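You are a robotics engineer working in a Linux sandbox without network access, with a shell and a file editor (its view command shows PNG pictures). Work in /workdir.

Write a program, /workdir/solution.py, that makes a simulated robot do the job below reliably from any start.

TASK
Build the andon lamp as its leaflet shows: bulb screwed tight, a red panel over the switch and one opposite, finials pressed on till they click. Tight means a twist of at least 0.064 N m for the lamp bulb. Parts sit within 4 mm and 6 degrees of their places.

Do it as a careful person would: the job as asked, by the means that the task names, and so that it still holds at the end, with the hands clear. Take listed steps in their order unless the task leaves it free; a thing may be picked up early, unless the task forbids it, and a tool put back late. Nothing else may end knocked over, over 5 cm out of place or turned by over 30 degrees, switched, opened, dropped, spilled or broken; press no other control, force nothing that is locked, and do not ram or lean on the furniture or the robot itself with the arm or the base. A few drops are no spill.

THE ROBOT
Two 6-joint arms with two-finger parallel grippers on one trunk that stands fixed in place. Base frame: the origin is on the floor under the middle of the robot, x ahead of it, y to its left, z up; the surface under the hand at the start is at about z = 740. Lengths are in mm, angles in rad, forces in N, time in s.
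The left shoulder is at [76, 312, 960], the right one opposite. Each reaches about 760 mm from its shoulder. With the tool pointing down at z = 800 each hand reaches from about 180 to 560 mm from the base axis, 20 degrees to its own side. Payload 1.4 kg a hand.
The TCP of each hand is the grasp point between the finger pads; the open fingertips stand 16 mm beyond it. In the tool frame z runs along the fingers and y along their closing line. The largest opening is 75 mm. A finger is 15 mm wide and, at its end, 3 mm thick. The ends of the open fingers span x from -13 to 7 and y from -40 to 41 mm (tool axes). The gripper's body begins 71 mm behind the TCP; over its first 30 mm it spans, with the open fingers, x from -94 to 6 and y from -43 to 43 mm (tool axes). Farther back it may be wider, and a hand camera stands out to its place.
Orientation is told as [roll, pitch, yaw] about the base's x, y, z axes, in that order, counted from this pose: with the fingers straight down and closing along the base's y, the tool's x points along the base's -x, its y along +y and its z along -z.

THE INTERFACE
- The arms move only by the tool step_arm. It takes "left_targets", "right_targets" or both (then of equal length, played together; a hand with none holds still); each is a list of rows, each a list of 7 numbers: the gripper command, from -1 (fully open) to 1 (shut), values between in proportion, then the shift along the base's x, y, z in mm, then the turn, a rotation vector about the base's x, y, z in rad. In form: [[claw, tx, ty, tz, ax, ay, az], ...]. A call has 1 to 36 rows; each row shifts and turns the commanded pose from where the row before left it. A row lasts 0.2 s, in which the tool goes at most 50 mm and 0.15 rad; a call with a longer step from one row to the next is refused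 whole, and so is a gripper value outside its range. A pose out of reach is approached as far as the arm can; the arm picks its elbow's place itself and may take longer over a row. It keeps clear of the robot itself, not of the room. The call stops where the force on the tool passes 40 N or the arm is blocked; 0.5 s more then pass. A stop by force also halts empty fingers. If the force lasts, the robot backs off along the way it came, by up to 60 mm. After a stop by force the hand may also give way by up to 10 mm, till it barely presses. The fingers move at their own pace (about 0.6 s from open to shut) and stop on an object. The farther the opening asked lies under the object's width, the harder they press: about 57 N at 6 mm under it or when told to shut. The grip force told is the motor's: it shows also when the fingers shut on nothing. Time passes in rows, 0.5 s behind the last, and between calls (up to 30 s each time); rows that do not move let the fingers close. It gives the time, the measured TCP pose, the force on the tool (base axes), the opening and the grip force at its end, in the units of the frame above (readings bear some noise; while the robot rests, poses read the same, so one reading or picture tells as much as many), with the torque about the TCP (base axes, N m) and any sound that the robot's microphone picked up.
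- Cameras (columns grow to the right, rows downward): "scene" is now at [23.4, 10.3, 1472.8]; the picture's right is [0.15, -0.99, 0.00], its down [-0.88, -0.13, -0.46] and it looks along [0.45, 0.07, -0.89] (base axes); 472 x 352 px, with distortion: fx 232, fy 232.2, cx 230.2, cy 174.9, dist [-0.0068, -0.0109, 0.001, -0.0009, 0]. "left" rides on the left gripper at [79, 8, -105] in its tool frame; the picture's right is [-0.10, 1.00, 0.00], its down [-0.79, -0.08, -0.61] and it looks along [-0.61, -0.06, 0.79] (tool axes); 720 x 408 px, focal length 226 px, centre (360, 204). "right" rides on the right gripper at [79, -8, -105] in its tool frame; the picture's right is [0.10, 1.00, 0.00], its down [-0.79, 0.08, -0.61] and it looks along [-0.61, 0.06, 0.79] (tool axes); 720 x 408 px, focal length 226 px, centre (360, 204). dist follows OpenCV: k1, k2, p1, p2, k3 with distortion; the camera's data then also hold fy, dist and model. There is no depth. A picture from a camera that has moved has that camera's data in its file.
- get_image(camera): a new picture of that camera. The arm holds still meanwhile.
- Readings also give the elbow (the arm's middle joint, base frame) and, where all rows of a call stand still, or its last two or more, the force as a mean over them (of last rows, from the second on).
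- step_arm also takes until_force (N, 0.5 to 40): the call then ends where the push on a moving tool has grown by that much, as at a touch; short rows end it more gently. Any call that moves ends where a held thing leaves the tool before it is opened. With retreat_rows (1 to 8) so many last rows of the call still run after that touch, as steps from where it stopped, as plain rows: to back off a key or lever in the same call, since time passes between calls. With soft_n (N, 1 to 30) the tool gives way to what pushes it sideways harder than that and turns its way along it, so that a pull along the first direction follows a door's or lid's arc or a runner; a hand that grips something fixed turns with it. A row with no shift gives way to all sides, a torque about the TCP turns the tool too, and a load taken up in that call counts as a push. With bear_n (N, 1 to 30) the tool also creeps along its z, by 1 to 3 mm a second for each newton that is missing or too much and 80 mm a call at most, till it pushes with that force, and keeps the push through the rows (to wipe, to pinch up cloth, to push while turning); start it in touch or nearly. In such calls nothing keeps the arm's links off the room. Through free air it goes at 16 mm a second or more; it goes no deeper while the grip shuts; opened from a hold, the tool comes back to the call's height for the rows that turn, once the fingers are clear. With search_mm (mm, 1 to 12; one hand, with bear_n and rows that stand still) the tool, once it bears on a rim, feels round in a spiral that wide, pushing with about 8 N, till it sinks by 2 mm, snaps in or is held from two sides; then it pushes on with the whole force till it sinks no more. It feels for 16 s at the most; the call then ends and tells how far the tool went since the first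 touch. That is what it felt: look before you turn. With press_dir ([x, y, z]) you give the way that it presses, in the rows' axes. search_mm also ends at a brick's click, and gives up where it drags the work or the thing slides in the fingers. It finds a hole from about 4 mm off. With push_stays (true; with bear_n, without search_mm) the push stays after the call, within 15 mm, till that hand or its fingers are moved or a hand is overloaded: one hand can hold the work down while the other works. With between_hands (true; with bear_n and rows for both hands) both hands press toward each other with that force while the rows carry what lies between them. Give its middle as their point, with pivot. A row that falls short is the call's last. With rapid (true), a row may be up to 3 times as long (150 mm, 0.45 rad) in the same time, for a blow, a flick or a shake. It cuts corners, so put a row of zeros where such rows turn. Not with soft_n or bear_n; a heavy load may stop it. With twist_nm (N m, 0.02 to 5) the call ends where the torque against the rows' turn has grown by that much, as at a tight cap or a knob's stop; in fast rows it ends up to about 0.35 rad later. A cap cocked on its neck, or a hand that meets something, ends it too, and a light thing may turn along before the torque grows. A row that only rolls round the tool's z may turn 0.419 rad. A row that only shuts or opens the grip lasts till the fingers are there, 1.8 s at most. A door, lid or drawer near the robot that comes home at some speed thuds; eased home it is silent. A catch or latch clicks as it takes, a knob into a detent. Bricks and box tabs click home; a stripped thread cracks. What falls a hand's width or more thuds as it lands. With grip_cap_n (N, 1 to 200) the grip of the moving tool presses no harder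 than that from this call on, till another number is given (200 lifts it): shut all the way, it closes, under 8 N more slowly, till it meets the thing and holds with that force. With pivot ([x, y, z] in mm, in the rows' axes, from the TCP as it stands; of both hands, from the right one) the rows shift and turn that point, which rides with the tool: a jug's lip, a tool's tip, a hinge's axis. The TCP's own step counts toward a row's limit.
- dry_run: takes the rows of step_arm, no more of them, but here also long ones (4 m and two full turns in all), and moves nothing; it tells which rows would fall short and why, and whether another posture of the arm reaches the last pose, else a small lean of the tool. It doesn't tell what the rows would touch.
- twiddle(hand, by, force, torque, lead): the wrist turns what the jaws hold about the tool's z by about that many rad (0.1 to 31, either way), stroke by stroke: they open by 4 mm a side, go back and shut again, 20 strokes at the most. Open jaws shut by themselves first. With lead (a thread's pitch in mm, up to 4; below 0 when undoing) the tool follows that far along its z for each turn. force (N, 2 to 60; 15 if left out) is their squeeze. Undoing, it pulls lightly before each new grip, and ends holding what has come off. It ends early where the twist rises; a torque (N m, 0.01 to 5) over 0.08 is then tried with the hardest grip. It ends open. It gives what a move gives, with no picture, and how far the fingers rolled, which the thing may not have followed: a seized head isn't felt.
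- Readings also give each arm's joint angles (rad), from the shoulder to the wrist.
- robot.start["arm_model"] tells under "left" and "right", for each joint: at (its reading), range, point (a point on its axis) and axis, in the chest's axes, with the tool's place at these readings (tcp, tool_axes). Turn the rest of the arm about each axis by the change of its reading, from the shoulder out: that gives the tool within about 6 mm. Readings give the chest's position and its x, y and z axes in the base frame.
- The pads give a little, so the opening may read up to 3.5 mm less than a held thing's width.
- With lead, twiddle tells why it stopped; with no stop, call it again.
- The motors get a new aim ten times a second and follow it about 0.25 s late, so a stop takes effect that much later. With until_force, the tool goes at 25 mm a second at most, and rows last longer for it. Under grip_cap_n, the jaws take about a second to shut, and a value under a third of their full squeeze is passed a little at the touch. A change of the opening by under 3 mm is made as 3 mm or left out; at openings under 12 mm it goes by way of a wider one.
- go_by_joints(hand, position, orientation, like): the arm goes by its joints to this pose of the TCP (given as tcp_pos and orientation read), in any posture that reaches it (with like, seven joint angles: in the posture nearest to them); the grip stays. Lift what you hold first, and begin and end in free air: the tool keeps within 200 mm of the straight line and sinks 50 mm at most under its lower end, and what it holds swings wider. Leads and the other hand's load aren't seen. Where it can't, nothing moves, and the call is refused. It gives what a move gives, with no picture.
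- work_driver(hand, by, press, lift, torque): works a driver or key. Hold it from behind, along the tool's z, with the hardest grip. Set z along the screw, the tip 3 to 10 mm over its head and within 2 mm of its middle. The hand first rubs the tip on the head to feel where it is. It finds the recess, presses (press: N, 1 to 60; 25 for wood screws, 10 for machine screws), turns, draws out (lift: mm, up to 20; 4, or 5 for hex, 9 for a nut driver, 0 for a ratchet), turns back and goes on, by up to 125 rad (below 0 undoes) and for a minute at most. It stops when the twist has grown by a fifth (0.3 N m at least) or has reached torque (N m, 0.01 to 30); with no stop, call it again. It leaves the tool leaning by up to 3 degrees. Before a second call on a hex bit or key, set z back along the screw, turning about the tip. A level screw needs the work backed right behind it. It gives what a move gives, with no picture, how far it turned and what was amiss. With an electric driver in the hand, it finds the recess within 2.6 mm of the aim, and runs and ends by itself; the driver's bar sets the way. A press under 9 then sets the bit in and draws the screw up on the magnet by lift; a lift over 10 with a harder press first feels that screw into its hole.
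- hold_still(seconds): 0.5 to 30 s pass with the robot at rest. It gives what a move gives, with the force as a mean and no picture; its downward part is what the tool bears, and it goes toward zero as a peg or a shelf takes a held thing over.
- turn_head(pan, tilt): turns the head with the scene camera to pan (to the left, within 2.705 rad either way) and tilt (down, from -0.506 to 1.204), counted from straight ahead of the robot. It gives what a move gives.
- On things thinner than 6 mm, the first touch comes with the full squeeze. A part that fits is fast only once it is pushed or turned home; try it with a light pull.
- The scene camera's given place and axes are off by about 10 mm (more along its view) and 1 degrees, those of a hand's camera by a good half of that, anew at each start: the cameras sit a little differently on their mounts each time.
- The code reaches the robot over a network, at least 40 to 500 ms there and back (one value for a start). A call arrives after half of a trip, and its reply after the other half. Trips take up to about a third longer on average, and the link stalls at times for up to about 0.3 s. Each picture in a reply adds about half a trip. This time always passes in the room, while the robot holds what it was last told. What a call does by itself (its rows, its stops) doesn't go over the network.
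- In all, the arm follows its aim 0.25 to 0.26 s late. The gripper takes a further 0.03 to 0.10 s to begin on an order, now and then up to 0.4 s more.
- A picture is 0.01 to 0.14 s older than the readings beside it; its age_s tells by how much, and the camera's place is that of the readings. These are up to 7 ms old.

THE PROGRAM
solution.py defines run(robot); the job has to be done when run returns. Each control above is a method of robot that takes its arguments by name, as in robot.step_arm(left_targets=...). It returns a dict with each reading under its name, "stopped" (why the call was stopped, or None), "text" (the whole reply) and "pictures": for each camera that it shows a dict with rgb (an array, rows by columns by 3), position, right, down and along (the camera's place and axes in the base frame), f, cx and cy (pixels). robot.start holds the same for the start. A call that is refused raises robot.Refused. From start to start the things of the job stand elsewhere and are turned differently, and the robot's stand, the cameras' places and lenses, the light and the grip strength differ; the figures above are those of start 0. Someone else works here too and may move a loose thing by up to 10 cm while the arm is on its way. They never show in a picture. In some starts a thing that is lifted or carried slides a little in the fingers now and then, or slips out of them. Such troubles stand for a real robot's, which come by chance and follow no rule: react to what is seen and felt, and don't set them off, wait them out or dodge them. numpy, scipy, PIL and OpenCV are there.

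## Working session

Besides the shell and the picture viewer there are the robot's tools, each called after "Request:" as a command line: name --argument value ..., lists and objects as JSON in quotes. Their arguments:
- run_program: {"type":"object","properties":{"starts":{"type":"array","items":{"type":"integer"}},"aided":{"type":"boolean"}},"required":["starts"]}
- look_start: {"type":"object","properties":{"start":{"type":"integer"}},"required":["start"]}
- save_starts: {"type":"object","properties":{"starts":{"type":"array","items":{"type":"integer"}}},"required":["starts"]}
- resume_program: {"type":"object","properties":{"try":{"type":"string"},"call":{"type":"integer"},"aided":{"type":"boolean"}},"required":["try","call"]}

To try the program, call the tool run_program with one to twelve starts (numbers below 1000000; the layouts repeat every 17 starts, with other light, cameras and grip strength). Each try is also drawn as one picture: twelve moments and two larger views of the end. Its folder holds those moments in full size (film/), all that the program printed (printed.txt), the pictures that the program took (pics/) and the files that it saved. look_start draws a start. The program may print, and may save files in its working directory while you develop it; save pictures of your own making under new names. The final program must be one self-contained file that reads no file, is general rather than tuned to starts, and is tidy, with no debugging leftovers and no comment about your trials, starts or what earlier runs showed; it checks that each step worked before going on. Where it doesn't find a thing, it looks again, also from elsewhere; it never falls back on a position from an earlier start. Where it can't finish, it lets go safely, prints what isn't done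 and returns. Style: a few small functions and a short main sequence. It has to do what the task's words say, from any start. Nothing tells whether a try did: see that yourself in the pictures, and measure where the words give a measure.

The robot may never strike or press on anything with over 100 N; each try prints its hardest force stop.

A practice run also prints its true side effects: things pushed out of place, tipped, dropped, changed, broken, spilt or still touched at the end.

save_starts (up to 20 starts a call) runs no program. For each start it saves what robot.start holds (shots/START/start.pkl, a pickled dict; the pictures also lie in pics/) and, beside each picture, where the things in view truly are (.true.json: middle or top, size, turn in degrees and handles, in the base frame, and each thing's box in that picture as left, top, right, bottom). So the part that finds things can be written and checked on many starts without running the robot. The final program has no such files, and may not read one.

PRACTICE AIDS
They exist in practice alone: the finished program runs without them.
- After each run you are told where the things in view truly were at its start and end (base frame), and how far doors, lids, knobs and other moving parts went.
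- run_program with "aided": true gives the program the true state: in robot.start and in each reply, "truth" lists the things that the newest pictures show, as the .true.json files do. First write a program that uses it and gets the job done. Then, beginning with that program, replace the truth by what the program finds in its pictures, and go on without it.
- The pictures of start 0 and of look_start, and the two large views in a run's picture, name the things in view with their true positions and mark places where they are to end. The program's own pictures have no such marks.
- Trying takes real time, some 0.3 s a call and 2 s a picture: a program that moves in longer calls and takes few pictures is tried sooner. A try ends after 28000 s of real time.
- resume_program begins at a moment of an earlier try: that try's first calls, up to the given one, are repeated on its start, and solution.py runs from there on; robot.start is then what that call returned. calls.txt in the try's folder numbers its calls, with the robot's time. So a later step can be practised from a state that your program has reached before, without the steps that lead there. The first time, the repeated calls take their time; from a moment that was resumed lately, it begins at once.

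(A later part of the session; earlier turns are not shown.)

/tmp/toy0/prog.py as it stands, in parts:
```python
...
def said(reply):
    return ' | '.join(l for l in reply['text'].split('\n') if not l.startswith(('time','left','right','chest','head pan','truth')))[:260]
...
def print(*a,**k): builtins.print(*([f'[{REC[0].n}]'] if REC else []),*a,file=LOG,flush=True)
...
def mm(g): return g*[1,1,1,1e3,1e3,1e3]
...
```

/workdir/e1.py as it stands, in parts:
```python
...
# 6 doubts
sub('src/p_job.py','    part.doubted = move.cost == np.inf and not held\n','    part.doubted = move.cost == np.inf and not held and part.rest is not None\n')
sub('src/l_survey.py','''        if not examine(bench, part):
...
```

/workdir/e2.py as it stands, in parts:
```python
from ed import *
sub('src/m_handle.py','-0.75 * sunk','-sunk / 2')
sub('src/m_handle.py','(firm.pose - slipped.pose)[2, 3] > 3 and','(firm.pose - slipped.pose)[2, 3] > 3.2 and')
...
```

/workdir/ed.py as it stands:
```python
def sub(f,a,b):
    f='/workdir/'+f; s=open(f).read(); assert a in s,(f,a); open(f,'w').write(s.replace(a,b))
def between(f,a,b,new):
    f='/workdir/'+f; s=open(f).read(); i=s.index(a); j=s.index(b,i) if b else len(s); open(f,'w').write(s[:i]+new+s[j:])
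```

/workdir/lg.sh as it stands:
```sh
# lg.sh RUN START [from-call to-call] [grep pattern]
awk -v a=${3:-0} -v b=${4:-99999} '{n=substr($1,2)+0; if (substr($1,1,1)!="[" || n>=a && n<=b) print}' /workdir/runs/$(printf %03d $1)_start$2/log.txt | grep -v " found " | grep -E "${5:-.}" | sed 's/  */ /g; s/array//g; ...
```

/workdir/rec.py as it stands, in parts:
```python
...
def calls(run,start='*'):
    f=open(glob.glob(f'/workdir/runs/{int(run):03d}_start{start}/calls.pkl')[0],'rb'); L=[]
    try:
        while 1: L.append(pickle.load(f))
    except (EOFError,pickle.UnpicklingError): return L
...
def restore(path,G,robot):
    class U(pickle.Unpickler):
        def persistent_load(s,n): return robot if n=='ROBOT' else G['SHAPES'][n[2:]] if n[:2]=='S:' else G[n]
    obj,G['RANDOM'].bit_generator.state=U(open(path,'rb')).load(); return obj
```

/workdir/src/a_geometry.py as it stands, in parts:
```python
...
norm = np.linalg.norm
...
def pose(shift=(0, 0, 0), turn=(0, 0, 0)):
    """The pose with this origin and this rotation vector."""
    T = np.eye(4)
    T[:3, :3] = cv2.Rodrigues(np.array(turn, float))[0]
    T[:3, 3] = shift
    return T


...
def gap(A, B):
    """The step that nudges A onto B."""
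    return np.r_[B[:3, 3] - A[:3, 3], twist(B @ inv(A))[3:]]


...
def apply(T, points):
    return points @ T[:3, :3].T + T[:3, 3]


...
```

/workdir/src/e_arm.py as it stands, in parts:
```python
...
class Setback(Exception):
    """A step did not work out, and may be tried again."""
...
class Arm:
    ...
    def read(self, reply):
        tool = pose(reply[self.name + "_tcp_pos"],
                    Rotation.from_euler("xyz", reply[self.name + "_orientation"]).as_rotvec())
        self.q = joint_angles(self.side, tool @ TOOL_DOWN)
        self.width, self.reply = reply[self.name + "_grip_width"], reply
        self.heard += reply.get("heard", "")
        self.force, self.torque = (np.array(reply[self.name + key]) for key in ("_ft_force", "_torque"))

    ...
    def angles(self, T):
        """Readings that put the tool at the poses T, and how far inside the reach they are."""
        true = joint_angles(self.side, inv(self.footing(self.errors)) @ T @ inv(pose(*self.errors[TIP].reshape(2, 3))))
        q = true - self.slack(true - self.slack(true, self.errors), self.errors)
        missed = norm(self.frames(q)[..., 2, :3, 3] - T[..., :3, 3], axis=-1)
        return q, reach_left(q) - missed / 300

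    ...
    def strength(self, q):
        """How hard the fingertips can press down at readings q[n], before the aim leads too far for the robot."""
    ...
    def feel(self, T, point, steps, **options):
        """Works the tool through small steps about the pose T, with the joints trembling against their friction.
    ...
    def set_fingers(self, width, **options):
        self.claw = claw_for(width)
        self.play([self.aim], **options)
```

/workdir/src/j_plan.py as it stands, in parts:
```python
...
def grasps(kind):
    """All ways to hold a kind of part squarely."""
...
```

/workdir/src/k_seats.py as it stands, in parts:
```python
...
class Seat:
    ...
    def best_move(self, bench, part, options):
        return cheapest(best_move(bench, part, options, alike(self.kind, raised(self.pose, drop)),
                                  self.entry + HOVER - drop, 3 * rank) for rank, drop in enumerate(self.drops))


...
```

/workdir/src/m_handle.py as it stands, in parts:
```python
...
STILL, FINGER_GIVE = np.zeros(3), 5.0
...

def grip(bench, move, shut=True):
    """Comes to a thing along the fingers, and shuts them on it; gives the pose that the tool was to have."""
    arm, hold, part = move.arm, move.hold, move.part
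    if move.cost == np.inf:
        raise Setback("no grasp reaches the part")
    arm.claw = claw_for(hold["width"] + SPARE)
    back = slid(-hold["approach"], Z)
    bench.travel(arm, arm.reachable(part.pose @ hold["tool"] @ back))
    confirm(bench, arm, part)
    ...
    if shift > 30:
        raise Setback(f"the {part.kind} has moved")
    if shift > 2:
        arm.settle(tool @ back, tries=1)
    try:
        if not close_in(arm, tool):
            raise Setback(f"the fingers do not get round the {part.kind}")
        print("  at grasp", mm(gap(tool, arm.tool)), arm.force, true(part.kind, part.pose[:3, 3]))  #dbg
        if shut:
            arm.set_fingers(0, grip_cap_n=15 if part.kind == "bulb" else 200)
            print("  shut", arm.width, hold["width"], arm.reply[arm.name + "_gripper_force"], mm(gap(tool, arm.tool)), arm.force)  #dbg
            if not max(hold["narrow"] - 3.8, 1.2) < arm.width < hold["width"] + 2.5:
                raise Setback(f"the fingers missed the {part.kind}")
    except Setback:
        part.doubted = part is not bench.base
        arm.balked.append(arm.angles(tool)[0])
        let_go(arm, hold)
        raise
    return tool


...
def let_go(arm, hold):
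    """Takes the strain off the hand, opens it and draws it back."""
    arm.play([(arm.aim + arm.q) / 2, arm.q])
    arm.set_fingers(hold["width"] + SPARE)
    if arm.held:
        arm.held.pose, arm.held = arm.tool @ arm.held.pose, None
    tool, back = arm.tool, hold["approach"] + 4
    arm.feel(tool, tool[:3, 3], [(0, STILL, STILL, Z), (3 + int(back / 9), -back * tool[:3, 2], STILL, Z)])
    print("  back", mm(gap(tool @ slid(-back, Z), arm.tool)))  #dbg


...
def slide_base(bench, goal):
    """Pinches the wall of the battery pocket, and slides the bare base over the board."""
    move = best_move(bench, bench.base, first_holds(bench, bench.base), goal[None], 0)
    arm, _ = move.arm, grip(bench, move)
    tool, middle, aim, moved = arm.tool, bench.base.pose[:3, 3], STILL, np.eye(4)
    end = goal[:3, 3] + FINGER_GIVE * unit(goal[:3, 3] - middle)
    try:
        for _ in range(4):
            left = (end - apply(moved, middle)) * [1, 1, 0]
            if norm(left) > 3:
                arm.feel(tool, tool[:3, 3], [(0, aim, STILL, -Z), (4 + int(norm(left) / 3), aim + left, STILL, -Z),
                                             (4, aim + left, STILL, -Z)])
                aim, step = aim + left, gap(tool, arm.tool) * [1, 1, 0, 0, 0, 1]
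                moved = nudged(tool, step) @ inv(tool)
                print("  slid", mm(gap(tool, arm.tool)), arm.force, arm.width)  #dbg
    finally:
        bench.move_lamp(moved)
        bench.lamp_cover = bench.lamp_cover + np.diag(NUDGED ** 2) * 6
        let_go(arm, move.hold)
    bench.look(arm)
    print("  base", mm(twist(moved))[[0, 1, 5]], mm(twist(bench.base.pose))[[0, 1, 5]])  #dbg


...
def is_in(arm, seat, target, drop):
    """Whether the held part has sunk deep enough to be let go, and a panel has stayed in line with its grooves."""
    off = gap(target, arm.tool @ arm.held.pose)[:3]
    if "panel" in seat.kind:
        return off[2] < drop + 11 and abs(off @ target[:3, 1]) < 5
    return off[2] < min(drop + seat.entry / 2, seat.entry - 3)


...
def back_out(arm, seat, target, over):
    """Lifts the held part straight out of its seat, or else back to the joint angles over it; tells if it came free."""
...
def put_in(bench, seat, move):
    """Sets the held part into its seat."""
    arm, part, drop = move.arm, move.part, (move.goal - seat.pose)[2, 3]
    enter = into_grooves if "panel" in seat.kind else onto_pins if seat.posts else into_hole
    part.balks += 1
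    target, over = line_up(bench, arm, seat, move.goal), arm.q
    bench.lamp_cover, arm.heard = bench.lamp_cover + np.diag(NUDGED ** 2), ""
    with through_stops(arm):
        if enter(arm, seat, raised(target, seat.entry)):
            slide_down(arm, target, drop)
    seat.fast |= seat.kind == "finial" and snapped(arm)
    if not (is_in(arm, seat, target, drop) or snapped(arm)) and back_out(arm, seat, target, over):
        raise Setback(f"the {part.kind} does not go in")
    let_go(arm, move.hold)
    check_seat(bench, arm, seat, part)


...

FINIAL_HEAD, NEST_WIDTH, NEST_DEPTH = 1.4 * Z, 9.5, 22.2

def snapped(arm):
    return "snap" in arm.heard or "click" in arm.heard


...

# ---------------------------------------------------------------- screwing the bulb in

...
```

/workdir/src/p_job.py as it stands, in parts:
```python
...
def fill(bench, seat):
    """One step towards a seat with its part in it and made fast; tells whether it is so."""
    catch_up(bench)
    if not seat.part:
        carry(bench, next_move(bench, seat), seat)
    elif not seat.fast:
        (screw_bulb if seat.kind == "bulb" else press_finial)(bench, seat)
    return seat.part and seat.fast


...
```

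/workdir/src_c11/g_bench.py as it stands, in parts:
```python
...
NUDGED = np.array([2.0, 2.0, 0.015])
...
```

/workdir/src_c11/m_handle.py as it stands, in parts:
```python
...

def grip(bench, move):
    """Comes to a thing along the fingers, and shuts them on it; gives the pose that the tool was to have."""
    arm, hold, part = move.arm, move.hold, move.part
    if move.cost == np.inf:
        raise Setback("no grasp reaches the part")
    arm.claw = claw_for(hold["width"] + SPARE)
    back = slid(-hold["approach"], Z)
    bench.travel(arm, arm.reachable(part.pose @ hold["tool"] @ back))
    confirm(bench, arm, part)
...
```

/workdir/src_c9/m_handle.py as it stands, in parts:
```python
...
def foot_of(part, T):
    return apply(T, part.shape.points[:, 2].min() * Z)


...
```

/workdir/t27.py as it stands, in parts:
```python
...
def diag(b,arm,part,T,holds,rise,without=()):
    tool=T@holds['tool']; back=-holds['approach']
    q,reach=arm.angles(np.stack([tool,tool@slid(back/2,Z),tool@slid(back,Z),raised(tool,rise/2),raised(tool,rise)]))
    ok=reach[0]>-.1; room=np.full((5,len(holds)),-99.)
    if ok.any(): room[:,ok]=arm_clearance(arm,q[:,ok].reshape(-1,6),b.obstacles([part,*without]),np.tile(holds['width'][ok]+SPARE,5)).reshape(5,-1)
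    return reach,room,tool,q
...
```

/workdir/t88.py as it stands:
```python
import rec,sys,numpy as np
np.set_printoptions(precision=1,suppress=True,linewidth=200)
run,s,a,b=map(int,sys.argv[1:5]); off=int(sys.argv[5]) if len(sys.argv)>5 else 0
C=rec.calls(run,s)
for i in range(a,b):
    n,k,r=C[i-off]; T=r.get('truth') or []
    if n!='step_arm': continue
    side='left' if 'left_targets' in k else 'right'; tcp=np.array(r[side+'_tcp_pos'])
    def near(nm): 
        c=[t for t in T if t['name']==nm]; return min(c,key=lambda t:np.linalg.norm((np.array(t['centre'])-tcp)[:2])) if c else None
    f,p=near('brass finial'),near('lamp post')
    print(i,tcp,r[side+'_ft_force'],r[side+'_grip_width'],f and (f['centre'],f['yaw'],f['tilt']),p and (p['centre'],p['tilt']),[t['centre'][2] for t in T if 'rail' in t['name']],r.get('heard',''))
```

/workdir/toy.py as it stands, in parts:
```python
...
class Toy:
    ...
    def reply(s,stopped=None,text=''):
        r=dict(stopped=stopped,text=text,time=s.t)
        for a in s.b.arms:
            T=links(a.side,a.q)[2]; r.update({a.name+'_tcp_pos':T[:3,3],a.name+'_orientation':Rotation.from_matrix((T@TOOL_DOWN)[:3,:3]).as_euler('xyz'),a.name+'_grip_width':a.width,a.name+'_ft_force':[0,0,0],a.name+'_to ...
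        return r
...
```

```bash
cd /workdir
python - <<'E'
from ed import *
f='src/m_handle.py'
sub(f,'def grip(bench, move, shut=True):','def grip(bench, move):')
sub(f,'''        if shut:
            arm.set_fingers(0, grip_cap_n=15 if part.kind == "bulb" else 200)
            print("  shut", arm.width, hold["width"], arm.reply[arm.name + "_gripper_force"], mm(gap(tool, arm.tool)), arm.force)  #dbg
            if not max(hold["narrow"] - 3.8, 1.2) < arm.width < hold["width"] + 2.5:
                raise Setback(f"the fingers missed the {part.kind}")
''','''        arm.set_fingers(0, grip_cap_n=15 if part.kind == "bulb" else 200)
        print("  shut", arm.width, hold["width"], arm.reply[arm.name + "_gripper_force"], mm(gap(tool, arm.tool)), arm.force)  #dbg
        if not max(hold["narrow"] - 3.8, 1.2) < arm.width < hold["width"] + 2.5:
            raise Setback(f"the fingers missed the {part.kind}")
''')
E
cat ed.py; cat rec.py | head -60; grep -n "601\|600\|602" runs/029_start104/calls.txt | head; cat mk.py
```

```text
def sub(f,a,b):
    f='/workdir/'+f; s=open(f).read(); assert a in s,(f,a); open(f,'w').write(s.replace(a,b))
def between(f,a,b,new):
    f='/workdir/'+f; s=open(f).read(); i=s.index(a); j=s.index(b,i) if b else len(s); open(f,'w').write(s[:i]+new+s[j:])
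import pickle,glob,copy,time,traceback,numpy as np,cv2
def strip(r):
    r=dict(r)
    if r.get('pictures'): r['pictures']={c:{**p,'rgb':cv2.imencode('.png',p['rgb'],[cv2.IMWRITE_PNG_COMPRESSION,1])[1]} for c,p in r['pictures'].items()}
    return r
def unstrip(r):
    r=dict(r)
    if r.get('pictures'): r['pictures']={c:{**p,'rgb':cv2.imdecode(p['rgb'],1)} for c,p in r['pictures'].items()}
    return r
class Rec:
    def __init__(s,robot):
        s.r=robot; s.start=robot.start; s.Refused=robot.Refused; s.f=open('calls.pkl','wb'); s.n=0; s.put('start',{},robot.start); s.truth=robot.start.get('truth')
    def put(s,name,k,r): pickle.dump((name,k,strip(r)),s.f); s.f.flush()
    def __getattr__(s,name):
        def call(**k):
            r=getattr(s.r,name)(**k); s.n+=1; s.put(name,k,r); s.truth=r.get('truth',s.truth); return r
        return call
def calls(run,start='*'):
    f=open(glob.glob(f'/workdir/runs/{int(run):03d}_start{start}/calls.pkl')[0],'rb'); L=[]
    try:
        while 1: L.append(pickle.load(f))
    except (EOFError,pickle.UnpicklingError): return L
class End(BaseException): pass
class Replay:
    class Refused(Exception): pass
    def __init__(s,run,upto=1e9): s.L=calls(run); s.start=unstrip(s.L[0][2]); s.n=0; s.upto=upto; s.truth=s.start.get('truth')
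    def __getattr__(s,name):
        def call(**k):
            if s.n>=s.upto or s.n+1>=len(s.L): raise End()
            s.n+=1; nm,kk,r=s.L[s.n]; assert nm==name,(s.n,nm,name); s.truth=r.get('truth',s.truth); return unstrip(r)
        return call
def dump(obj,path,G):
    names={id(v):k for k,v in G.items() if isinstance(v,type) and v.__module__==G['Arm'].__module__ or isinstance(v,G['Shape'])}; names.update({id(v):'S:'+k for k,v in G['SHAPES'].items()})
    class P(pickle.Pickler):
        def persistent_id(s,o): return "ROBOT" if isinstance(o,(Rec,Replay)) else names.get(id(o))
    with open(path,'wb') as f: P(f).dump((obj,G['RANDOM'].bit_generator.state))
def restore(path,G,robot):
    class U(pickle.Unpickler):
        def persistent_load(s,n): return robot if n=='ROBOT' else G['SHAPES'][n[2:]] if n[:2]=='S:' else G[n]
    obj,G['RANDOM'].bit_generator.state=U(open(path,'rb')).load(); return obj
158:158 600.5 s step_arm
446:446 1602.4 s step_arm
600:600 2097.1 s step_arm
601:601 2098.3 s step_arm
602:602 2100.1 s step_arm
788:788 2601.6 s step_arm
789:789 2601.8 s get_image
"""mk.py -> final file; mk.py - -> with debugging; mk.py RUNDIR CALL -> for resume_program; mk.py exp.py"""
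import glob,sys
s=''.join(open(f).read() for f in sorted(glob.glob('/workdir/src/[a-z]_*.py'))); a=sys.argv[1:]
if a:
    s+='\n'+open('/workdir/hooks.py').read()+(open(a[0]).read() if a[0].endswith('.py') else '')
    s+='''
_run=run
def run(robot):
    open('prog.py','w').write(open('/workdir/solution.py').read())
    REC.append(rec.Rec(robot))
    try: _run(REC[0])
    except SystemExit: pass
    except Exception: print(traceback.format_exc()); builtins.print('CRASH')
'''
else: s=''.join(l for l in s.splitlines(True) if '#dbg' not in l)
open('/workdir/solution.py','w').write(s); compile(s,'solution.py','exec'); print(s.count('\n'),'lines')
```

```bash
cd /workdir && cat > x9.py <<'E'
ORDER=[(8,0,0,0),(14,0,0,0),(20,0,0,0),(20,2.5,0,0),(20,5,0,0),(20,0,0,0.1),(20,0,0.03,0),(20,0,0.06,0),(26,3,0.03,0.1),(26,5,0.06,0.1),(0,0,0,0),(12,2.5,0,0),(20,2.5,0,0)]
def run(robot):
    robot.n=601
    bench,seats=rec.restore('/workdir/runs/029_start104/state579.pkl',globals(),robot)
    arm=bench.arms[0]; arm.read(robot.start); arm.aim=arm.q; arm.claw=1.0; arm.heard=''
    tool=arm.tool; foot=apply(tool,13*Z)-7*Z; last=0
    print('start',arm.width,tool[:3,3],foot,arm.strength(arm.q[None]))
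    for push,side,lean,tw in ORDER:
        sunk=(arm.tool-tool)[2,3]*Z
        ways=[X,Y,-X,-Y,X]
        steps=[(0,sunk,STILL,-last*Z),(3,sunk,STILL,-push*Z)]
        if side or lean or tw: steps+=[(3,sunk,lean*np.cross(Z,w)+tw*(-1)**k*Z,side*w-push*Z) for k,w in enumerate(ways)]
        if not push: steps+=[(8,5*Z,STILL,2*Z),(4,5*Z,STILL,STILL),(6,STILL,STILL,STILL)]
        try: arm.feel(tool,foot,steps+[(3,sunk*(push>0),STILL,-push*Z)]); last=push
        except Setback as e: print(e); last=0
        print('press',push,side,lean,tw,mm(gap(tool,arm.tool)),arm.force,arm.width,said(arm.reply))
        builtins.print('press',push,side,lean,tw,arm.force,arm.heard)
        if snapped(arm): break
    arm.feel(tool,foot,[(0,sunk,STILL,-last*Z),(7,-Z,STILL,STILL)])
    print('end',mm(gap(tool,arm.tool)),arm.force)
E
python mk.py x9.py
```

```text
2530 lines
```

Request:
resume_program --try "029_start104" --call 601 --aided true

```text
start 104: the program ran to its end; ended at 2158 s after 14 calls; force stops 0; side effects: an finial3 is still touched; picture: runs/031_start104/film.png
truly, at the start (base frame, mm): battery pack middle [664.0, 88.0, 748.0], turned 89.0 degrees; bulb holder middle [639.0, -173.0, 762.0], turned 140.0 degrees; lamp post middle [565.0, -120.0, 839.0], turned -90.0 degrees; red lamp panel middle [333.0, 220.0, 813.0], turned -90.0 degrees; plain rail middle [440.0, 325.0, 756.0], turned 0.0 degrees; lamp post middle [565.0, -180.0, 839.0], turned -90.0 degrees; cream lamp panel middle [403.0, 220.0, 813.0], turned -90.0 degrees; plain rail middle [525.0, 507.0, 754.0], turned -157.0 degrees; lamp post middle [565.0, -240.0, 839.0], turned -90.0 degrees; red lamp panel middle [473.0, 220.0, 813.0], turned -90.0 degrees; lipped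 rail middle [531.0, 416.0, 762.0], turned -6.0 degrees; lamp post middle [565.0, -300.0, 839.0], turned -90.0 degrees; cream lamp panel middle [543.0, 220.0, 813.0], turned -90.0 degrees; lipped rail middle [351.0, 484.0, 762.0], turned -129.0 degrees; lamp bulb middle [497.0, -407.0, 764.0], turned -71.0 degrees; brass finial middle [520.0, -86.0, 760.0], turned 150.0 degrees
truly, at the end (base frame, mm): bulb holder middle [452.0, 51.0, 796.0], turned -178.0 degrees; lamp post middle [507.0, 107.0, 855.0], turned -89.0 degrees; red lamp panel middle [508.0, 52.0, 849.0], turned -89.0 degrees; plain rail middle [454.0, 106.0, 918.0], turned 1.0 degrees; lamp post middle [399.0, -6.0, 855.0], turned -89.0 degrees; cream lamp panel middle [452.0, 106.0, 849.0], turned 1.0 degrees; plain rail middle [455.0, -4.0, 918.0], turned -179.0 degrees; lamp post middle [509.0, -3.0, 855.0], turned -89.0 degrees; red lamp panel middle [398.0, 49.0, 849.0], turned -89.0 degrees; lipped rail middle [509.0, 52.0, 924.0], turned -89.0 degrees; lamp post middle [397.0, 105.0, 855.0], turned -89.0 degrees; cream lamp panel middle [454.0, -4.0, 849.0], turned 1.0 degrees; lipped rail middle [399.0, 50.0, 924.0], turned 90.0 degrees; lamp bulb middle [452.0, 51.0, 822.0], turned -158.0 degrees; brass finial middle [520.0, -86.0, 760.0], turned 150.0 degrees; brass finial middle [337.0, -232.0, 760.0], turned -132.0 degrees
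press 8 0 0 0 [ 0.9 -0.7  9.1] 
press 14 0 0 0 [-4.4  2.5 11.4] 
press 20 0 0 0 [ 1.7  0.2 21.3] 
press 20 2.5 0 0 [-1.1 -0.6 19.8] 
press 20 5 0 0 [-2.2  1.4 16.5] 
press 20 0 0 0.1 [-1.6 -0.1 18.8] 
press 20 0 0.03 0 [ 0.3 -0.5 20.7] 
press 20 0 0.06 0 [ 0.6  0.1 21.3] 
press 26 3 0.03 0.1 [-0.2 -0.7 26.4] 
press 26 5 0.06 0.1 [ 0.5 -0.7 24.7] 
press 0 0 0 0 [ 1.9 -2.1  0.4] 
press 12 2.5 0 0 [ 3.4 -1.5 13.1] 
press 20 2.5 0 0 [-0.9  0.  20. ]
```

```bash
cd /workdir; W=170 ./lg.sh 31 104; python t88.py 31 104 602 616 601 | cut -c1-200; python - <<'E'
import rec
C=rec.calls(29,104)
for i in range(575,len(C)):
    r=C[i][2]
    if r.get('heard'): print(i,r['heard'])
E
```

```text
[601] start 14.5 [12.4 59 207.9] [15.4 57.3 188.4] [38]
[602] press 8 0 0 0 [-1 -1 -2.4 -2.7 9.2 0.2] [0.9 -0.7 9.1] 14.5 
[603] press 14 0 0 0 [-1.9 -1.7 -3.9 -4.6 9.2 1.7] [-4.4 2.5 11.4] 14.5 
[604] press 20 0 0 0 [-1.6 -1 -5.2 -4.2 10.1 3.7] [1.7 0.2 21.3] 14.5 
[605] press 20 2.5 0 0 [0.7 -1.9 -5.6 -3 -10.5 0.5] [-1.1 -0.6 19.8] 14.5 
[606] press 20 5 0 0 [1.6 -2 -7.2 -2.1 -8.7 0.5] [-2.2 1.4 16.5] 14.5 
[607] press 20 0 0 0.1 [-0.2 -0.1 -7.3 -0.8 1 20.4] [-1.6 -0.1 18.8] 14.5 
[608] press 20 0 0.03 0 [-0 -0.1 -8.3 0.7 5.3 3.5] [0.3 -0.5 20.7] 14.5 
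[609] press 20 0 0.06 0 [-1.9 0 -9 4 3.6 0.5] [0.6 0.1 21.3] 14.5 
[610] press 26 3 0.03 0.1 [-0.2 0.2 -11.7 6.4 0.8 18.3] [-0.2 -0.7 26.4] 14.5 
[611] press 26 5 0.06 0.1 [-1.6 -0.2 -13.1 12.7 11 19.6] [0.5 -0.7 24.7] 14.5 
[612] press 0 0 0 0 [1.4 1 -4.4 0.5 5.3 3.5] [1.9 -2.1 0.4] 14.5 
[613] press 12 2.5 0 0 [0.9 0.1 -7.9 2.2 0.1 2.5] [3.4 -1.5 13.1] 14.5 
[614] press 20 2.5 0 0 [1.7 -1.4 -10.7 -2.5 -5.2 2] [-0.9 0 20] 14.5 
[615] end [3.4 0.1 -5.8 -2.2 -6.6 4.2] [-0.3 0 -1.7]
602 [503.7 102.1 959.4] [0.9, -0.7, 9.1] 14.5 ([520.0, -86.0, 760.0], 150.0, 0) ([505.0, 107.0, 855.0], 1) [918.0, 917.0, 923.0, 923.0] 
603 [502.7 101.3 957.9] [-4.4, 2.5, 11.4] 14.5 ([520.0, -86.0, 760.0], 150.0, 0) ([505.0, 107.0, 855.0], 0) [918.0, 917.0, 923.0, 923.0] 
604 [503.  102.  956.6] [1.7, 0.2, 21.3] 14.5 ([520.0, -86.0, 760.0], 150.0, 0) ([505.0, 107.0, 855.0], 0) [917.0, 917.0, 923.0, 923.0] 
605 [505.4 101.1 956.4] [-1.1, -0.6, 19.8] 14.5 ([520.0, -86.0, 760.0], 150.0, 0) ([507.0, 107.0, 855.0], 1) [918.0, 918.0, 923.0, 923.0] 
606 [506.2 101.  954.8] [-2.2, 1.4, 16.5] 14.5 ([520.0, -86.0, 760.0], 150.0, 0) ([507.0, 106.0, 855.0], 2) [918.0, 918.0, 923.0, 924.0] 
607 [504.5 103.  954.6] [-1.6, -0.1, 18.8] 14.5 ([520.0, -86.0, 760.0], 150.0, 0) ([506.0, 107.0, 855.0], 0) [917.0, 917.0, 923.0, 923.0] 
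608 [504.6 103.  953.5] [0.3, -0.5, 20.7] 14.5 ([520.0, -86.0, 760.0], 150.0, 0) ([506.0, 107.0, 855.0], 1) [918.0, 917.0, 923.0, 923.0] 
609 [502.7 103.1 952.8] [0.6, 0.1, 21.3] 14.5 ([520.0, -86.0, 760.0], 150.0, 0) ([506.0, 107.0, 855.0], 0) [917.0, 918.0, 923.0, 923.0] 
610 [504.4 103.2 950.2] [-0.2, -0.7, 26.4] 14.5 ([520.0, -86.0, 760.0], 150.0, 0) ([507.0, 107.0, 855.0], 1) [918.0, 917.0, 923.0, 923.0] 
611 [503.  102.8 948.7] [0.5, -0.7, 24.7] 14.5 ([520.0, -86.0, 760.0], 150.0, 0) ([506.0, 107.0, 855.0], 0) [917.0, 917.0, 923.0, 923.0] 
612 [506.1 104.1 957.4] [1.9, -2.1, 0.4] 14.5 ([520.0, -86.0, 760.0], 150.0, 0) ([506.0, 108.0, 856.0], 1) [918.0, 918.0, 924.0, 923.0] 
613 [505.5 103.2 954. ] [3.4, -1.5, 13.1] 14.5 ([520.0, -86.0, 760.0], 150.0, 0) ([506.0, 107.0, 855.0], 0) [918.0, 917.0, 923.0, 923.0] 
614 [506.3 101.6 951.3] [-0.9, 0.0, 20.0] 14.5 ([520.0, -86.0, 760.0], 150.0, 0) ([507.0, 107.0, 855.0], 1) [918.0, 918.0, 923.0, 923.0] 
615 [508.1 103.2 956.2] [-0.3, 0.0, -1.7] 14.5 ([520.0, -86.0, 760.0], 150.0, 0) ([507.0, 107.0, 855.0], 1) [918.0, 918.0, 924.0, 924.0] 
601 snap
779 thud
780 thud
852 thud
```

```bash
cd /workdir && W=190 ./lg.sh 29 104 579 616
```

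```text
[579] check 0.6 0.69 410 [0.6 -0.2 -0.1 -1.9 0.8 -8.4] 0.73 440 [0.8 -0.5 -0.7 -9 -12.3 -7.4] (([0.8, -1.2, 0.5]), 92.0, 0)
[579] == finial [55 55] call 579 t=2017 cpu=459
[579] move finial left 2.3 [-204.5 47.7 9.2] to [14.9 58.8 192.6] None [25 25] 16.0
[581] seen 0.69 0.65 132 [-0.4 0.6 0.1 -1.2 1.4 0.2]
[583] at grasp [-0 1.1 0.3 -1.5 2.6 2.2] [-1.4 0.8 -1.7] (([234.9, -184.3, -0.3]), 150.0, 0)
[584] shut 14.8 15.6 55.5 [-0.4 0.6 0.2 -1.5 2.6 -0.8] [0.4 0.6 0.2]
[588] grasp False 0.56 0.52 125 [-0.1 0.1 0.1 -1.9 -0 0.1] [0 0.1 0.9 32.1 1.4 0]
[588] over 0.68 (np.float64(0.43), 2265) [0.4 1.3 3 -5.9 -16.9 -2.9] lamp [-38.7 1.5 30.2] seat [0.1 0.4] [0.33] (([15.7, -193.3, -201.1]), 150.0, 0)
[589] near [0.1 -0 -0.4 -0.3 0.1 1.1] [0 0 0]
[590] work [-0.2 0.3 -8.3 -2 -10.9 -3] [-0 -0 -1] [-2.4 0.6 0] [-8 -3 -5] 
[594] check 0.69 0.65 120 [0.1 -0.4 0 0 -0.1 -0.1] 0.81 103 [-0.1 -0.7 2.4 7 -21.6 0.9] (([15.5, -194.6, -183.6]), 150.0, 0)
[596] seen 0.69 0.82 142 [1.2 -0.6 0.5 4.7 -0.7 -3]
[598] short [1.5 -0.5 -1.4 4.5 1.6 2.7] [3.4 -1 2.1]
[599] short [-0.1 -0.9 -3.8 3 4.7 3] [-2.2 1.7 -1.7]
[600] at grasp [-1.2 1.5 0.4 0.6 1 -5] [-1 0.9 -1.1] (([14.3, -194 , -184.1]), 150.0, 0)
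[601] shut 14.5 15.6 55.2 [0.5 0.8 3 -6.3 -4.4 -5.1] [1.6 0.7 1]
[601] pressing left 4.0 15.0 [36]
[602] press 4 [-0.7 -0.3 -1.5 -4.5 10 1.7] [-4.5 1.4 0.4] 14.5 
[603] press 7 [-0.7 -0.1 -2 -5.3 8.2 3.7] [1.1 0.1 6.6] 14.5 
[604] press 10 [-1.2 -0.8 -2.7 -2.6 9.2 2.2] [-3.5 1.6 7.5] 14.5 
[605] press 13 [-1.3 -0.8 -3.6 -3.5 9.6 3] [-1.3 0.7 11] 14.5 
[606] press 16 [-1.3 0.1 -4 -6.2 8.6 2.4] [-0.6 0.4 14.7] 14.5 
[607] press 19 [-1 -0.7 -4.8 -6.1 8.7 2.4] [2.1 -1.1 18.9] 14.5 
[608] press 21 [-1 -0.4 -5.5 -5.7 9.5 2.5] [-2.2 1.3 19.8] 14.5 
[609] press 24 [-2.7 -0.3 -7.8 -3.9 13.1 1.5] [-0.3 -0.9 23.4] 14.5 
[610] press 27 [-2.5 -0.3 -8.4 -5.6 13.9 1] [-1.6 0.7 26.5] 14.5 
[611] press 30 [-3.1 -0.3 -13.3 1 25 1.4] [-1.7 0.2 26.8] 14.5 
[615] setback: the left arm was stopped: stopped in row 5 (left hand): the arm was blocked; the commanded pose is now the measured one
```

```bash
cd /workdir && python - <<'E'
import rec,glob,collections
c=collections.Counter()
for f in sorted(glob.glob('runs/02[359]_start*/calls.pkl')):
    run,s=int(f[5:8]),int(f.split('start')[1].split('/')[0])
    C=rec.calls(run,s); o=[(i,n,r['heard']) for i,(n,k,r) in enumerate(C) if r.get('heard')]
    print(run,s,len(C),' '.join(f"{i}{'' if n=='step_arm' else n}:{h}" for i,n,h in o))
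E
```

```text
23 68 491 
23 69 50 
23 70 700 594:snap 632:snap 661:snap 693:snap
23 71 636 529:snap 563:snap 595:snap 629:snap
23 72 680 544:snap 594:snap 626:snap 673:snap
23 73 1063 963:snap 999:snap 1030:snap
23 74 683 522:snap 558:snap 594:snap
23 75 688 586:snap 620:snap 650:snap 681:snap
23 76 431 
23 77 476 
23 78 670 540:snap 575:snap 610:snap 663:snap
23 79 567 
25 80 930 728:snap 767:snap 818:snap
25 81 758 
25 82 644 518:snap 519:pop 563:snap 599:snap 637:snap
25 83 609 483:snap 530:snap 569:snap 602:snap
25 84 1181 
25 85 600 483:snap 522:snap 560:snap 593:snap
25 86 1167 
25 90 763 621:snap 648:snap 678:snap 756:snap
25 91 716 601:snap 638:snap 672:snap 709:snap
25 93 686 587:snap 618:snap 646:snap 679:snap
25 94 620 
25 96 693 528:snap 565:snap 593:snap 686:snap
29 100 611 486:snap 531:snap 569:snap 604:snap
29 101 694 583:snap 617:snap 655:snap 687:snap
29 102 636 491:snap 528:snap 565:snap 629:snap
29 103 657 
29 104 953 601:snap 779:thud 780:thud 852:thud
29 105 636 523:snap 558:snap 595:snap 629:snap
29 106 728 625:snap 658:snap 690:snap 721:snap
29 107 518 
29 108 741 622:snap 657:snap 704:snap 734:snap
29 97 839 663:snap 698:snap 750:snap
29 98 717 611:snap 647:snap 648:pop 678:snap 710:snap
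29 99 701 574:snap 618:snap 655:snap 694:snap
```

```bash
cd /workdir && W=170 ./lg.sh 25 82 508 524; python t88.py 25 82 515 526 | cut -c1-200;  W=170 ./lg.sh 29 98 638 654; python t88.py 29 98 644 655 | cut -c1-200; python - <<'E'
import rec,numpy as np
for run,s,n in ((25,82,519),(29,98,648)):
    C=rec.calls(run,s)
    for i in (n-1,n,n+1):
        k=C[i][1]; rows=np.array(k.get('left_targets') or k.get('right_targets')); print(i,rows[:,1:].sum(0).round(2),[l for l in C[i][2]['text'].split('\n') if not l.startswith(('time','left','right','chest','head pan','truth'))])
    print([t['centre'] for t in C[-1][2].get('truth') or [] if 'finial' in t['name']])
E
```

```text
[509] shut 14.4 15.6 58.0 [0.3 -0.4 -2.6 -0.1 4 -2.1] [-0.7 -0.1 -0.2]
[509] pressing left 8.0 25.0 [28]
[510] press 4 [-1.5 0.5 -0.7 5.9 1.6 -3.3] [0.4 0.2 2.5] 14.4 
[511] press 6 [-2.1 0.3 -1.2 6.5 2.5 -3.2] [-2.5 1.5 2.5] 14.4 
[512] press 8 [-1.8 0.6 -1.7 6.5 2.4 -3.2] [-1 0.9 7.5] 14.4 
[513] press 11 [-1.5 0.8 -1.9 7.7 2.8 -0.8] [-0.8 0.6 9.1] 14.4 
[514] press 13 [-1.9 0.4 -2 8.6 8.2 -5.9] [-0.7 0.8 10.9] 14.4 
[515] press 15 [-2.6 0.3 -2.6 8.3 8.7 0.1] [-1.6 1.5 13.4] 14.4 
[516] press 17 [-2.6 0.4 -3.1 12.2 10.6 -3] [1.4 -0.3 17.1] 14.4 
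[517] press 19 [-3.3 1 -3.5 13.7 9.4 -3.2] [1.3 0 17.8] 14.4 
[518] press 21 [-4 0.9 -4.5 17.3 13 -2.8] [-3.1 1.6 17.6] 14.4 heard: snap
[522] == finial [55 -55] call 522 t=1727 cpu=351
[522] move finial right 2.7 [23.1 -423.5 9.1] to [55.3 -54.4 192.6] None [25 25] 16.0
515 [491.7  62.8 945.6] [-1.6, 1.5, 13.4] 14.4 ([496.0, 54.0, 945.0], 160.0, 0) ([496.0, 55.0, 855.0], 0) [917.0, 917.0, 923.0, 923.0] 
516 [491.6  62.9 945.2] [1.4, -0.3, 17.1] 14.4 ([496.0, 54.0, 945.0], 160.0, 0) ([496.0, 55.0, 855.0], 0) [917.0, 917.0, 923.0, 923.0] 
517 [490.9  63.5 944.7] [1.3, 0.0, 17.8] 14.4 ([496.0, 54.0, 945.0], 160.0, 0) ([496.0, 55.0, 855.0], 0) [917.0, 917.0, 923.0, 923.0] 
518 [490.2  63.5 943.8] [-3.1, 1.6, 17.6] 14.4 ([496.0, 54.0, 944.0], 160.0, 0) ([496.0, 55.0, 855.0], 0) [917.0, 917.0, 923.0, 923.0] snap
519 [494.3  61.8 948. ] [-5.6, 2.3, -0.3] 14.4 ([496.0, 54.0, 945.0], 160.0, 0) ([496.0, 55.0, 855.0], 0) [918.0, 917.0, 923.0, 923.0] pop
520 [494.6  60.8 949.7] [-2.9, 1.4, -0.4] 14.4 ([497.0, 54.0, 947.0], 160.0, 0) ([496.0, 55.0, 855.0], 0) [918.0, 917.0, 923.0, 923.0] 
521 [494.5  60.8 949.8] [-1.8, 1.0, -0.6] 28.8 ([496.0, 55.0, 945.0], 159.0, 0) ([496.0, 55.0, 855.0], 0) [917.0, 917.0, 923.0, 923.0] 
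522 [483.1  71.1 978.6] [1.0, -1.1, -0.4] 28.8 ([496.0, 55.0, 945.0], 159.0, 0) ([496.0, 55.0, 855.0], 0) [917.0, 917.0, 923.0, 923.0] 
523 [ 258.2  480.8 1063.4] [2.3, 1.9, 1.2] 28.8 ([496.0, 55.0, 945.0], 159.0, 0) ([385.0, 55.0, 855.0], 0) [917.0, 917.0, 923.0, 923.0] 
524 [ 467.4 -405.3  801.9] [0.9, -0.4, -0.7] 28.4 ([496.0, 55.0, 945.0], 159.0, 0) ([495.0, -55.0, 855.0], 0) [917.0, 917.0, 923.0, 923.0] 
[638] press 4 [-1 0.4 -1.2 -0.3 9.2 3.7] [-0.5 -1.1 3.3] 14.9 
[639] press 6 [-1 0.9 -1.7 -1 8.1 7.3] [1.7 1.1 5.7] 14.9 
[640] press 8 [-1.5 1.2 -2.3 -1 8 7.3] [-0.3 0 8.3] 14.9 
[641] press 11 [-1.7 1.4 -3 -3.9 12.4 5.4] [-1.7 -2.2 8.9] 14.9 
[642] press 13 [-1.1 1.1 -3.3 -3 8.6 6.4] [1.8 1.1 13.8] 14.9 
[643] press 15 [-1.5 0.2 -3.9 -3.9 12.4 4.4] [-0.8 -0.2 13.7] 14.9 
[644] press 17 [-1.6 -0.8 -5 -4.1 13.4 4.3] [-3.9 -3.2 14.2] 14.9 
[645] press 19 [-1.7 0.3 -5.2 -5.9 13 8.5] [0.6 0.9 17.8] 14.9 
[646] press 21 [-2.8 0.2 -7.8 -10.6 21 9.1] [-0.6 -0.9 20.5] 14.9 
[647] press 24 [-4 -0.1 -9.6 -11.5 20.7 9.7] [-2.8 -2.1 22.1] 14.9 heard: snap
[651] == finial [-55 55] call 651 t=2302 cpu=608
[651] move finial left 2.5 [-95 -270 9.1] to [-55.2 55.1 192.6] None [30 30] 16.0
644 [486.9  -6.2 949.7] [-3.9, -3.2, 14.2] 14.9 ([551.0, -138.0, 760.0], -135.0, 0) ([495.0, -5.0, 855.0], 0) [917.0, 917.0, 923.0, 923.0] 
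645 [486.8  -5.1 949.5] [0.6, 0.9, 17.8] 14.9 ([551.0, -138.0, 760.0], -135.0, 0) ([495.0, -5.0, 855.0], 0) [917.0, 917.0, 923.0, 923.0] 
646 [485.6  -5.1 946.9] [-0.6, -0.9, 20.5] 14.9 ([551.0, -138.0, 760.0], -135.0, 0) ([495.0, -5.0, 855.0], 0) [917.0, 917.0, 923.0, 923.0] 
647 [484.4  -5.4 945.1] [-2.8, -2.1, 22.1] 14.9 ([551.0, -138.0, 760.0], -135.0, 0) ([495.0, -5.0, 855.0], 0) [917.0, 917.0, 923.0, 923.0] snap
648 [488.2  -4.3 958.6] [-6.0, -4.4, -3.3] 14.9 ([551.0, -138.0, 760.0], -135.0, 0) ([495.0, -5.0, 855.0], 0) [917.0, 917.0, 923.0, 923.0] pop
649 [489.1  -3.8 962.3] [0.0, 1.8, -0.2] 14.9 ([551.0, -138.0, 760.0], -135.0, 0) ([495.0, -5.0, 855.0], 0) [917.0, 917.0, 923.0, 923.0] 
650 [489.3  -4.1 962. ] [-1.3, -1.4, -1.7] 28.9 ([551.0, -138.0, 760.0], -135.0, 0) ([495.0, -5.0, 855.0], 0) [917.0, 917.0, 923.0, 923.0] 
651 [473.2 -11.  992.6] [2.5, 1.0, -0.5] 28.9 ([551.0, -138.0, 760.0], -135.0, 0) ([495.0, -5.0, 855.0], 0) [917.0, 917.0, 923.0, 923.0] 
652 [ 252.8 -485.9 1057.8] [1.6, -1.6, 0.0] 28.9 ([551.0, -138.0, 760.0], -135.0, 0) ([385.0, -5.0, 855.0], 0) [917.0, 917.0, 923.0, 923.0] 
653 [ 332.6 -242.8  884.5] [1.7, -1.6, 1.1] 28.9 ([551.0, -138.0, 760.0], -135.0, 0) ([385.0, -5.0, 855.0], 0) [917.0, 917.0, 923.0, 923.0] 
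654 [ 316.7 -205.7  811.4] [-1.0, 3.4, -0.3] 28.9 ([551.0, -138.0, 760.0], -135.0, 0) ([385.0, -5.0, 855.0], 0) [917.0, 917.0, 923.0, 923.0] 
518 [-5.83  3.39 -7.48  0.02  0.03 -0.  ] ['heard: snap']
519 [ 50.91 -29.85  83.    -0.18  -0.3   -0.  ] ['heard: pop']
520 [ 0.01 -0.59  1.    0.    0.    0.  ] []
[[496.0, 55.0, 945.0]]
647 [ -6.54  -4.05 -10.1   -0.02   0.03   0.  ] ['heard: snap']
648 [ 5.8030e+01  3.4820e+01  1.0391e+02  2.0000e-01 -3.3000e-01 -1.0000e-02] ['heard: pop']
649 [-0.3   1.09  4.81  0.01 -0.01  0.01] []
[[385.0, -4.0, 944.0]]
```

```bash
cd /workdir && python - <<'E'
from ed import *
f='src/m_handle.py'
between(f,'FINIAL_HEAD, NEST_WIDTH','# ---------------------------------------------------------------- screwing','''def is_fast(bench, seat):
    """Whether the part in a seat is made fast; for a finial, the last snap or pop that was heard tells."""
    for arm in bench.arms:
        for sound in re.findall("snap|pop", arm.heard):
            seat.fast = sound == "snap" or seat.kind != "finial"
        arm.heard = ""
    return seat.fast


def pressing_move(bench, finial):
    """A pinch low on a finial in which an arm can press hard."""
    options = []
    for arm in bench.arms:
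        holds = grasps("finial")[grasps("finial")["middle"][:, 2] < 0]
        q, reach = arm.angles(finial.pose @ holds["tool"])
        holds = holds[reach > 0]
        holds["price"] += (38 - arm.strength(q[reach > 0])).clip(0)
        options += [(arm, holds)] * bool(len(holds))
    return best_move(bench, finial, options, finial.pose[None], 0)


def bear_down(arm, tool, foot, last, push, sway=0.0):
    """Goes over from one downward push to another, swaying sideways by some newtons; gives the push that is kept.

    None is kept if the robot has dropped an aim that led too far.
    """
    sunk = (arm.tool - tool)[2, 3] * Z
    sways = [(2, sunk, STILL, sway * way - push * Z) for way in (X, Y, -X, -Y, STILL) if sway]
    arm.feel(tool, foot, [(0, sunk, STILL, -last * Z), (5 + int(abs(push - last) / 6), sunk, STILL, -push * Z)] + sways)
    print("  press", round(push), mm(gap(tool, arm.tool)), arm.force, arm.width, said(arm.reply))  #dbg
    if arm.force[2] > push - 14:
        return push
    arm.aim = arm.q
    return 0


def press_finial(bench, seat):
    """Pinches a finial that sits on its pin, and presses ever harder till it snaps on."""
    move = pressing_move(bench, seat.part)
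    arm, _ = move.arm, grip(bench, move)
    tool, foot, push, again = arm.tool, foot_of(seat.part, seat.part.pose), 0, min(seat.presses, 2)
    bench.lamp_cover, seat.presses = bench.lamp_cover + np.diag(NUDGED ** 2), seat.presses + 1
    print("  pressing", arm.name, round(move.cost, 1), np.degrees(np.arccos(-tool[2, 2])).round(), arm.strength(arm.q[None])[0])  #dbg
    try:
        for harder in np.linspace(6, arm.strength(arm.q[None])[0].clip(12, 31) + 2 * again, 10):
            if not is_fast(bench, seat) and norm(gap(tool, arm.tool)[:3]) < 20:
                push = bear_down(arm, tool, foot, push, harder, 1.5 * again)
        if push > 26:
            push = bear_down(arm, tool, foot, push, push - 3)
        if push:
            bear_down(arm, tool, foot, push, 3)
    finally:
        let_go(arm, move.hold)
    if not is_fast(bench, seat):
        arm.balked += [arm.angles(tool)[0]] * (again == 1)
        raise Setback("the finial does not snap on")


''')
sub(f,'''    bench.lamp_cover, arm.heard = bench.lamp_cover + np.diag(NUDGED ** 2), ""
''','''    bench.lamp_cover = bench.lamp_cover + np.diag(NUDGED ** 2)
''')
sub(f,'''    seat.fast |= seat.kind == "finial" and snapped(arm)
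    if not (is_in(arm, seat, target, drop) or snapped(arm)) and back_out(arm, seat, target, over):''','''    if not is_in(arm, seat, target, drop) and back_out(arm, seat, target, over):''')
sub(f,'''    arm.feel(tool, tool[:3, 3], [(0, STILL, STILL, Z), (3 + int(back / 9), -back * tool[:3, 2], STILL, Z)])''','''    arm.feel(tool, tool[:3, 3], [(0, STILL, STILL, Z), (3 + int(back / 9), -back * tool[:3, 2], STILL, 1.3 * Z)])''')
f='src/p_job.py'
sub(f,'''    elif not seat.fast:
''','''    elif not is_fast(bench, seat):
''')
sub(f,'return seat.part and seat.fast','return seat.part and is_fast(bench, seat)')
E
head -30 src/a_geometry.py; grep -n "snapped\|heard" src/*.py toy.py
```

```text
"""Builds the andon lamp with two soft, uncalibrated arms.

Everything is measured by fitting solid models to the edges in the pictures.
Poses are 4x4 matrices in mm.  The world frame stands on the board under the
middle of the lamp base, with z up and the switch on the -x side.
"""
import contextlib
import functools
import itertools

import cv2
import numpy as np
from scipy.linalg import block_diag
from scipy.sparse.csgraph import dijkstra
from scipy.spatial import ConvexHull
from scipy.spatial.transform import Rotation

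# ---------------------------------------------------------------- poses

inv = np.linalg.inv
norm = np.linalg.norm
X, Y, Z = np.eye(3)
RANDOM = np.random.default_rng(0)


def pose(shift=(0, 0, 0), turn=(0, 0, 0)):
    """The pose with this origin and this rotation vector."""
    T = np.eye(4)
    T[:3, :3] = cv2.Rodrigues(np.array(turn, float))[0]
    T[:3, 3] = shift
src/e_arm.py:59:        self.held, self.claw, self.heard = None, -1.0, ""
src/e_arm.py:69:        self.heard += reply.get("heard", "")
src/m_handle.py:340:    """Whether the part in a seat is made fast; for a finial, the last snap or pop that was heard tells."""
src/m_handle.py:342:        for sound in re.findall("snap|pop", arm.heard):
src/m_handle.py:344:        arm.heard = ""
toy.py:77:            if a.held.kind=='finial' and getattr(a.held,'sat',0) and s.since==4: return {**s.reply(),'heard':'snap'}
```

```bash
cd /workdir && python - <<'E'
from ed import *
f='src/m_handle.py'
sub(f,'''        for sound in re.findall("snap|pop", arm.heard):
            seat.fast = sound == "snap" or seat.kind != "finial"
        arm.heard = ""
''','''        sounds, arm.heard = re.findall("snap|pop", arm.heard), ""
        if sounds and seat.kind == "finial":
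            seat.fast = sounds[-1] == "snap"
''')
sub(f,'arm.balked += [arm.angles(tool)[0]] * (again == 1)','arm.balked.append(arm.angles(tool)[0])')
sub('src/a_geometry.py','import itertools\n','import itertools\nimport re\n')
E
python mk.py -
```

```text
2522 lines
```

Request:
resume_program --try "029_start104" --call 579 --aided true

```text
start 104: the program ran to its end; ended at 2478 s after 155 calls; force stops 0; side effects: none; picture: runs/032_start104/film.png
truly, at the start (base frame, mm): battery pack middle [664.0, 88.0, 748.0], turned 89.0 degrees; bulb holder middle [639.0, -173.0, 762.0], turned 140.0 degrees; lamp post middle [565.0, -120.0, 839.0], turned -90.0 degrees; red lamp panel middle [333.0, 220.0, 813.0], turned -90.0 degrees; plain rail middle [440.0, 325.0, 756.0], turned 0.0 degrees; lamp post middle [565.0, -180.0, 839.0], turned -90.0 degrees; cream lamp panel middle [403.0, 220.0, 813.0], turned -90.0 degrees; plain rail middle [525.0, 507.0, 754.0], turned -157.0 degrees; lamp post middle [565.0, -240.0, 839.0], turned -90.0 degrees; red lamp panel middle [473.0, 220.0, 813.0], turned -90.0 degrees; lipped rail middle [531.0, 416.0, 762.0], turned -6.0 degrees; lamp post middle [565.0, -300.0, 839.0], turned -90.0 degrees; cream lamp panel middle [543.0, 220.0, 813.0], turned -90.0 degrees; lipped rail middle [351.0, 484.0, 762.0], turned -129.0 degrees; lamp bulb middle [497.0, -407.0, 764.0], turned -71.0 degrees; brass finial middle [520.0, -86.0, 760.0], turned 150.0 degrees
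truly, at the end (base frame, mm): bulb holder middle [452.0, 51.0, 796.0], turned -177.0 degrees; lamp post middle [505.0, 107.0, 855.0], turned -88.0 degrees; red lamp panel middle [507.0, 52.0, 849.0], turned -88.0 degrees; plain rail middle [450.0, 105.0, 917.0], turned 1.0 degrees; lamp post middle [398.0, -5.0, 855.0], turned -89.0 degrees; plain rail middle [453.0, -4.0, 917.0], turned -179.0 degrees; lamp post middle [508.0, -3.0, 855.0], turned -89.0 degrees; red lamp panel middle [397.0, 50.0, 849.0], turned -89.0 degrees; lipped rail middle [506.0, 52.0, 923.0], turned -89.0 degrees; lamp post middle [396.0, 104.0, 855.0], turned -88.0 degrees; cream lamp panel middle [454.0, -4.0, 849.0], turned 1.0 degrees; lipped rail middle [396.0, 49.0, 923.0], turned 91.0 degrees; lamp bulb middle [452.0, 51.0, 822.0], turned -158.0 degrees; brass finial middle [396.0, 104.0, 944.0], turned 128.0 degrees; brass finial middle [508.0, -3.0, 944.0], turned -144.0 degrees; brass finial middle [505.0, 107.0, 944.0], turned -55.0 degrees
filled 19 of 19
```

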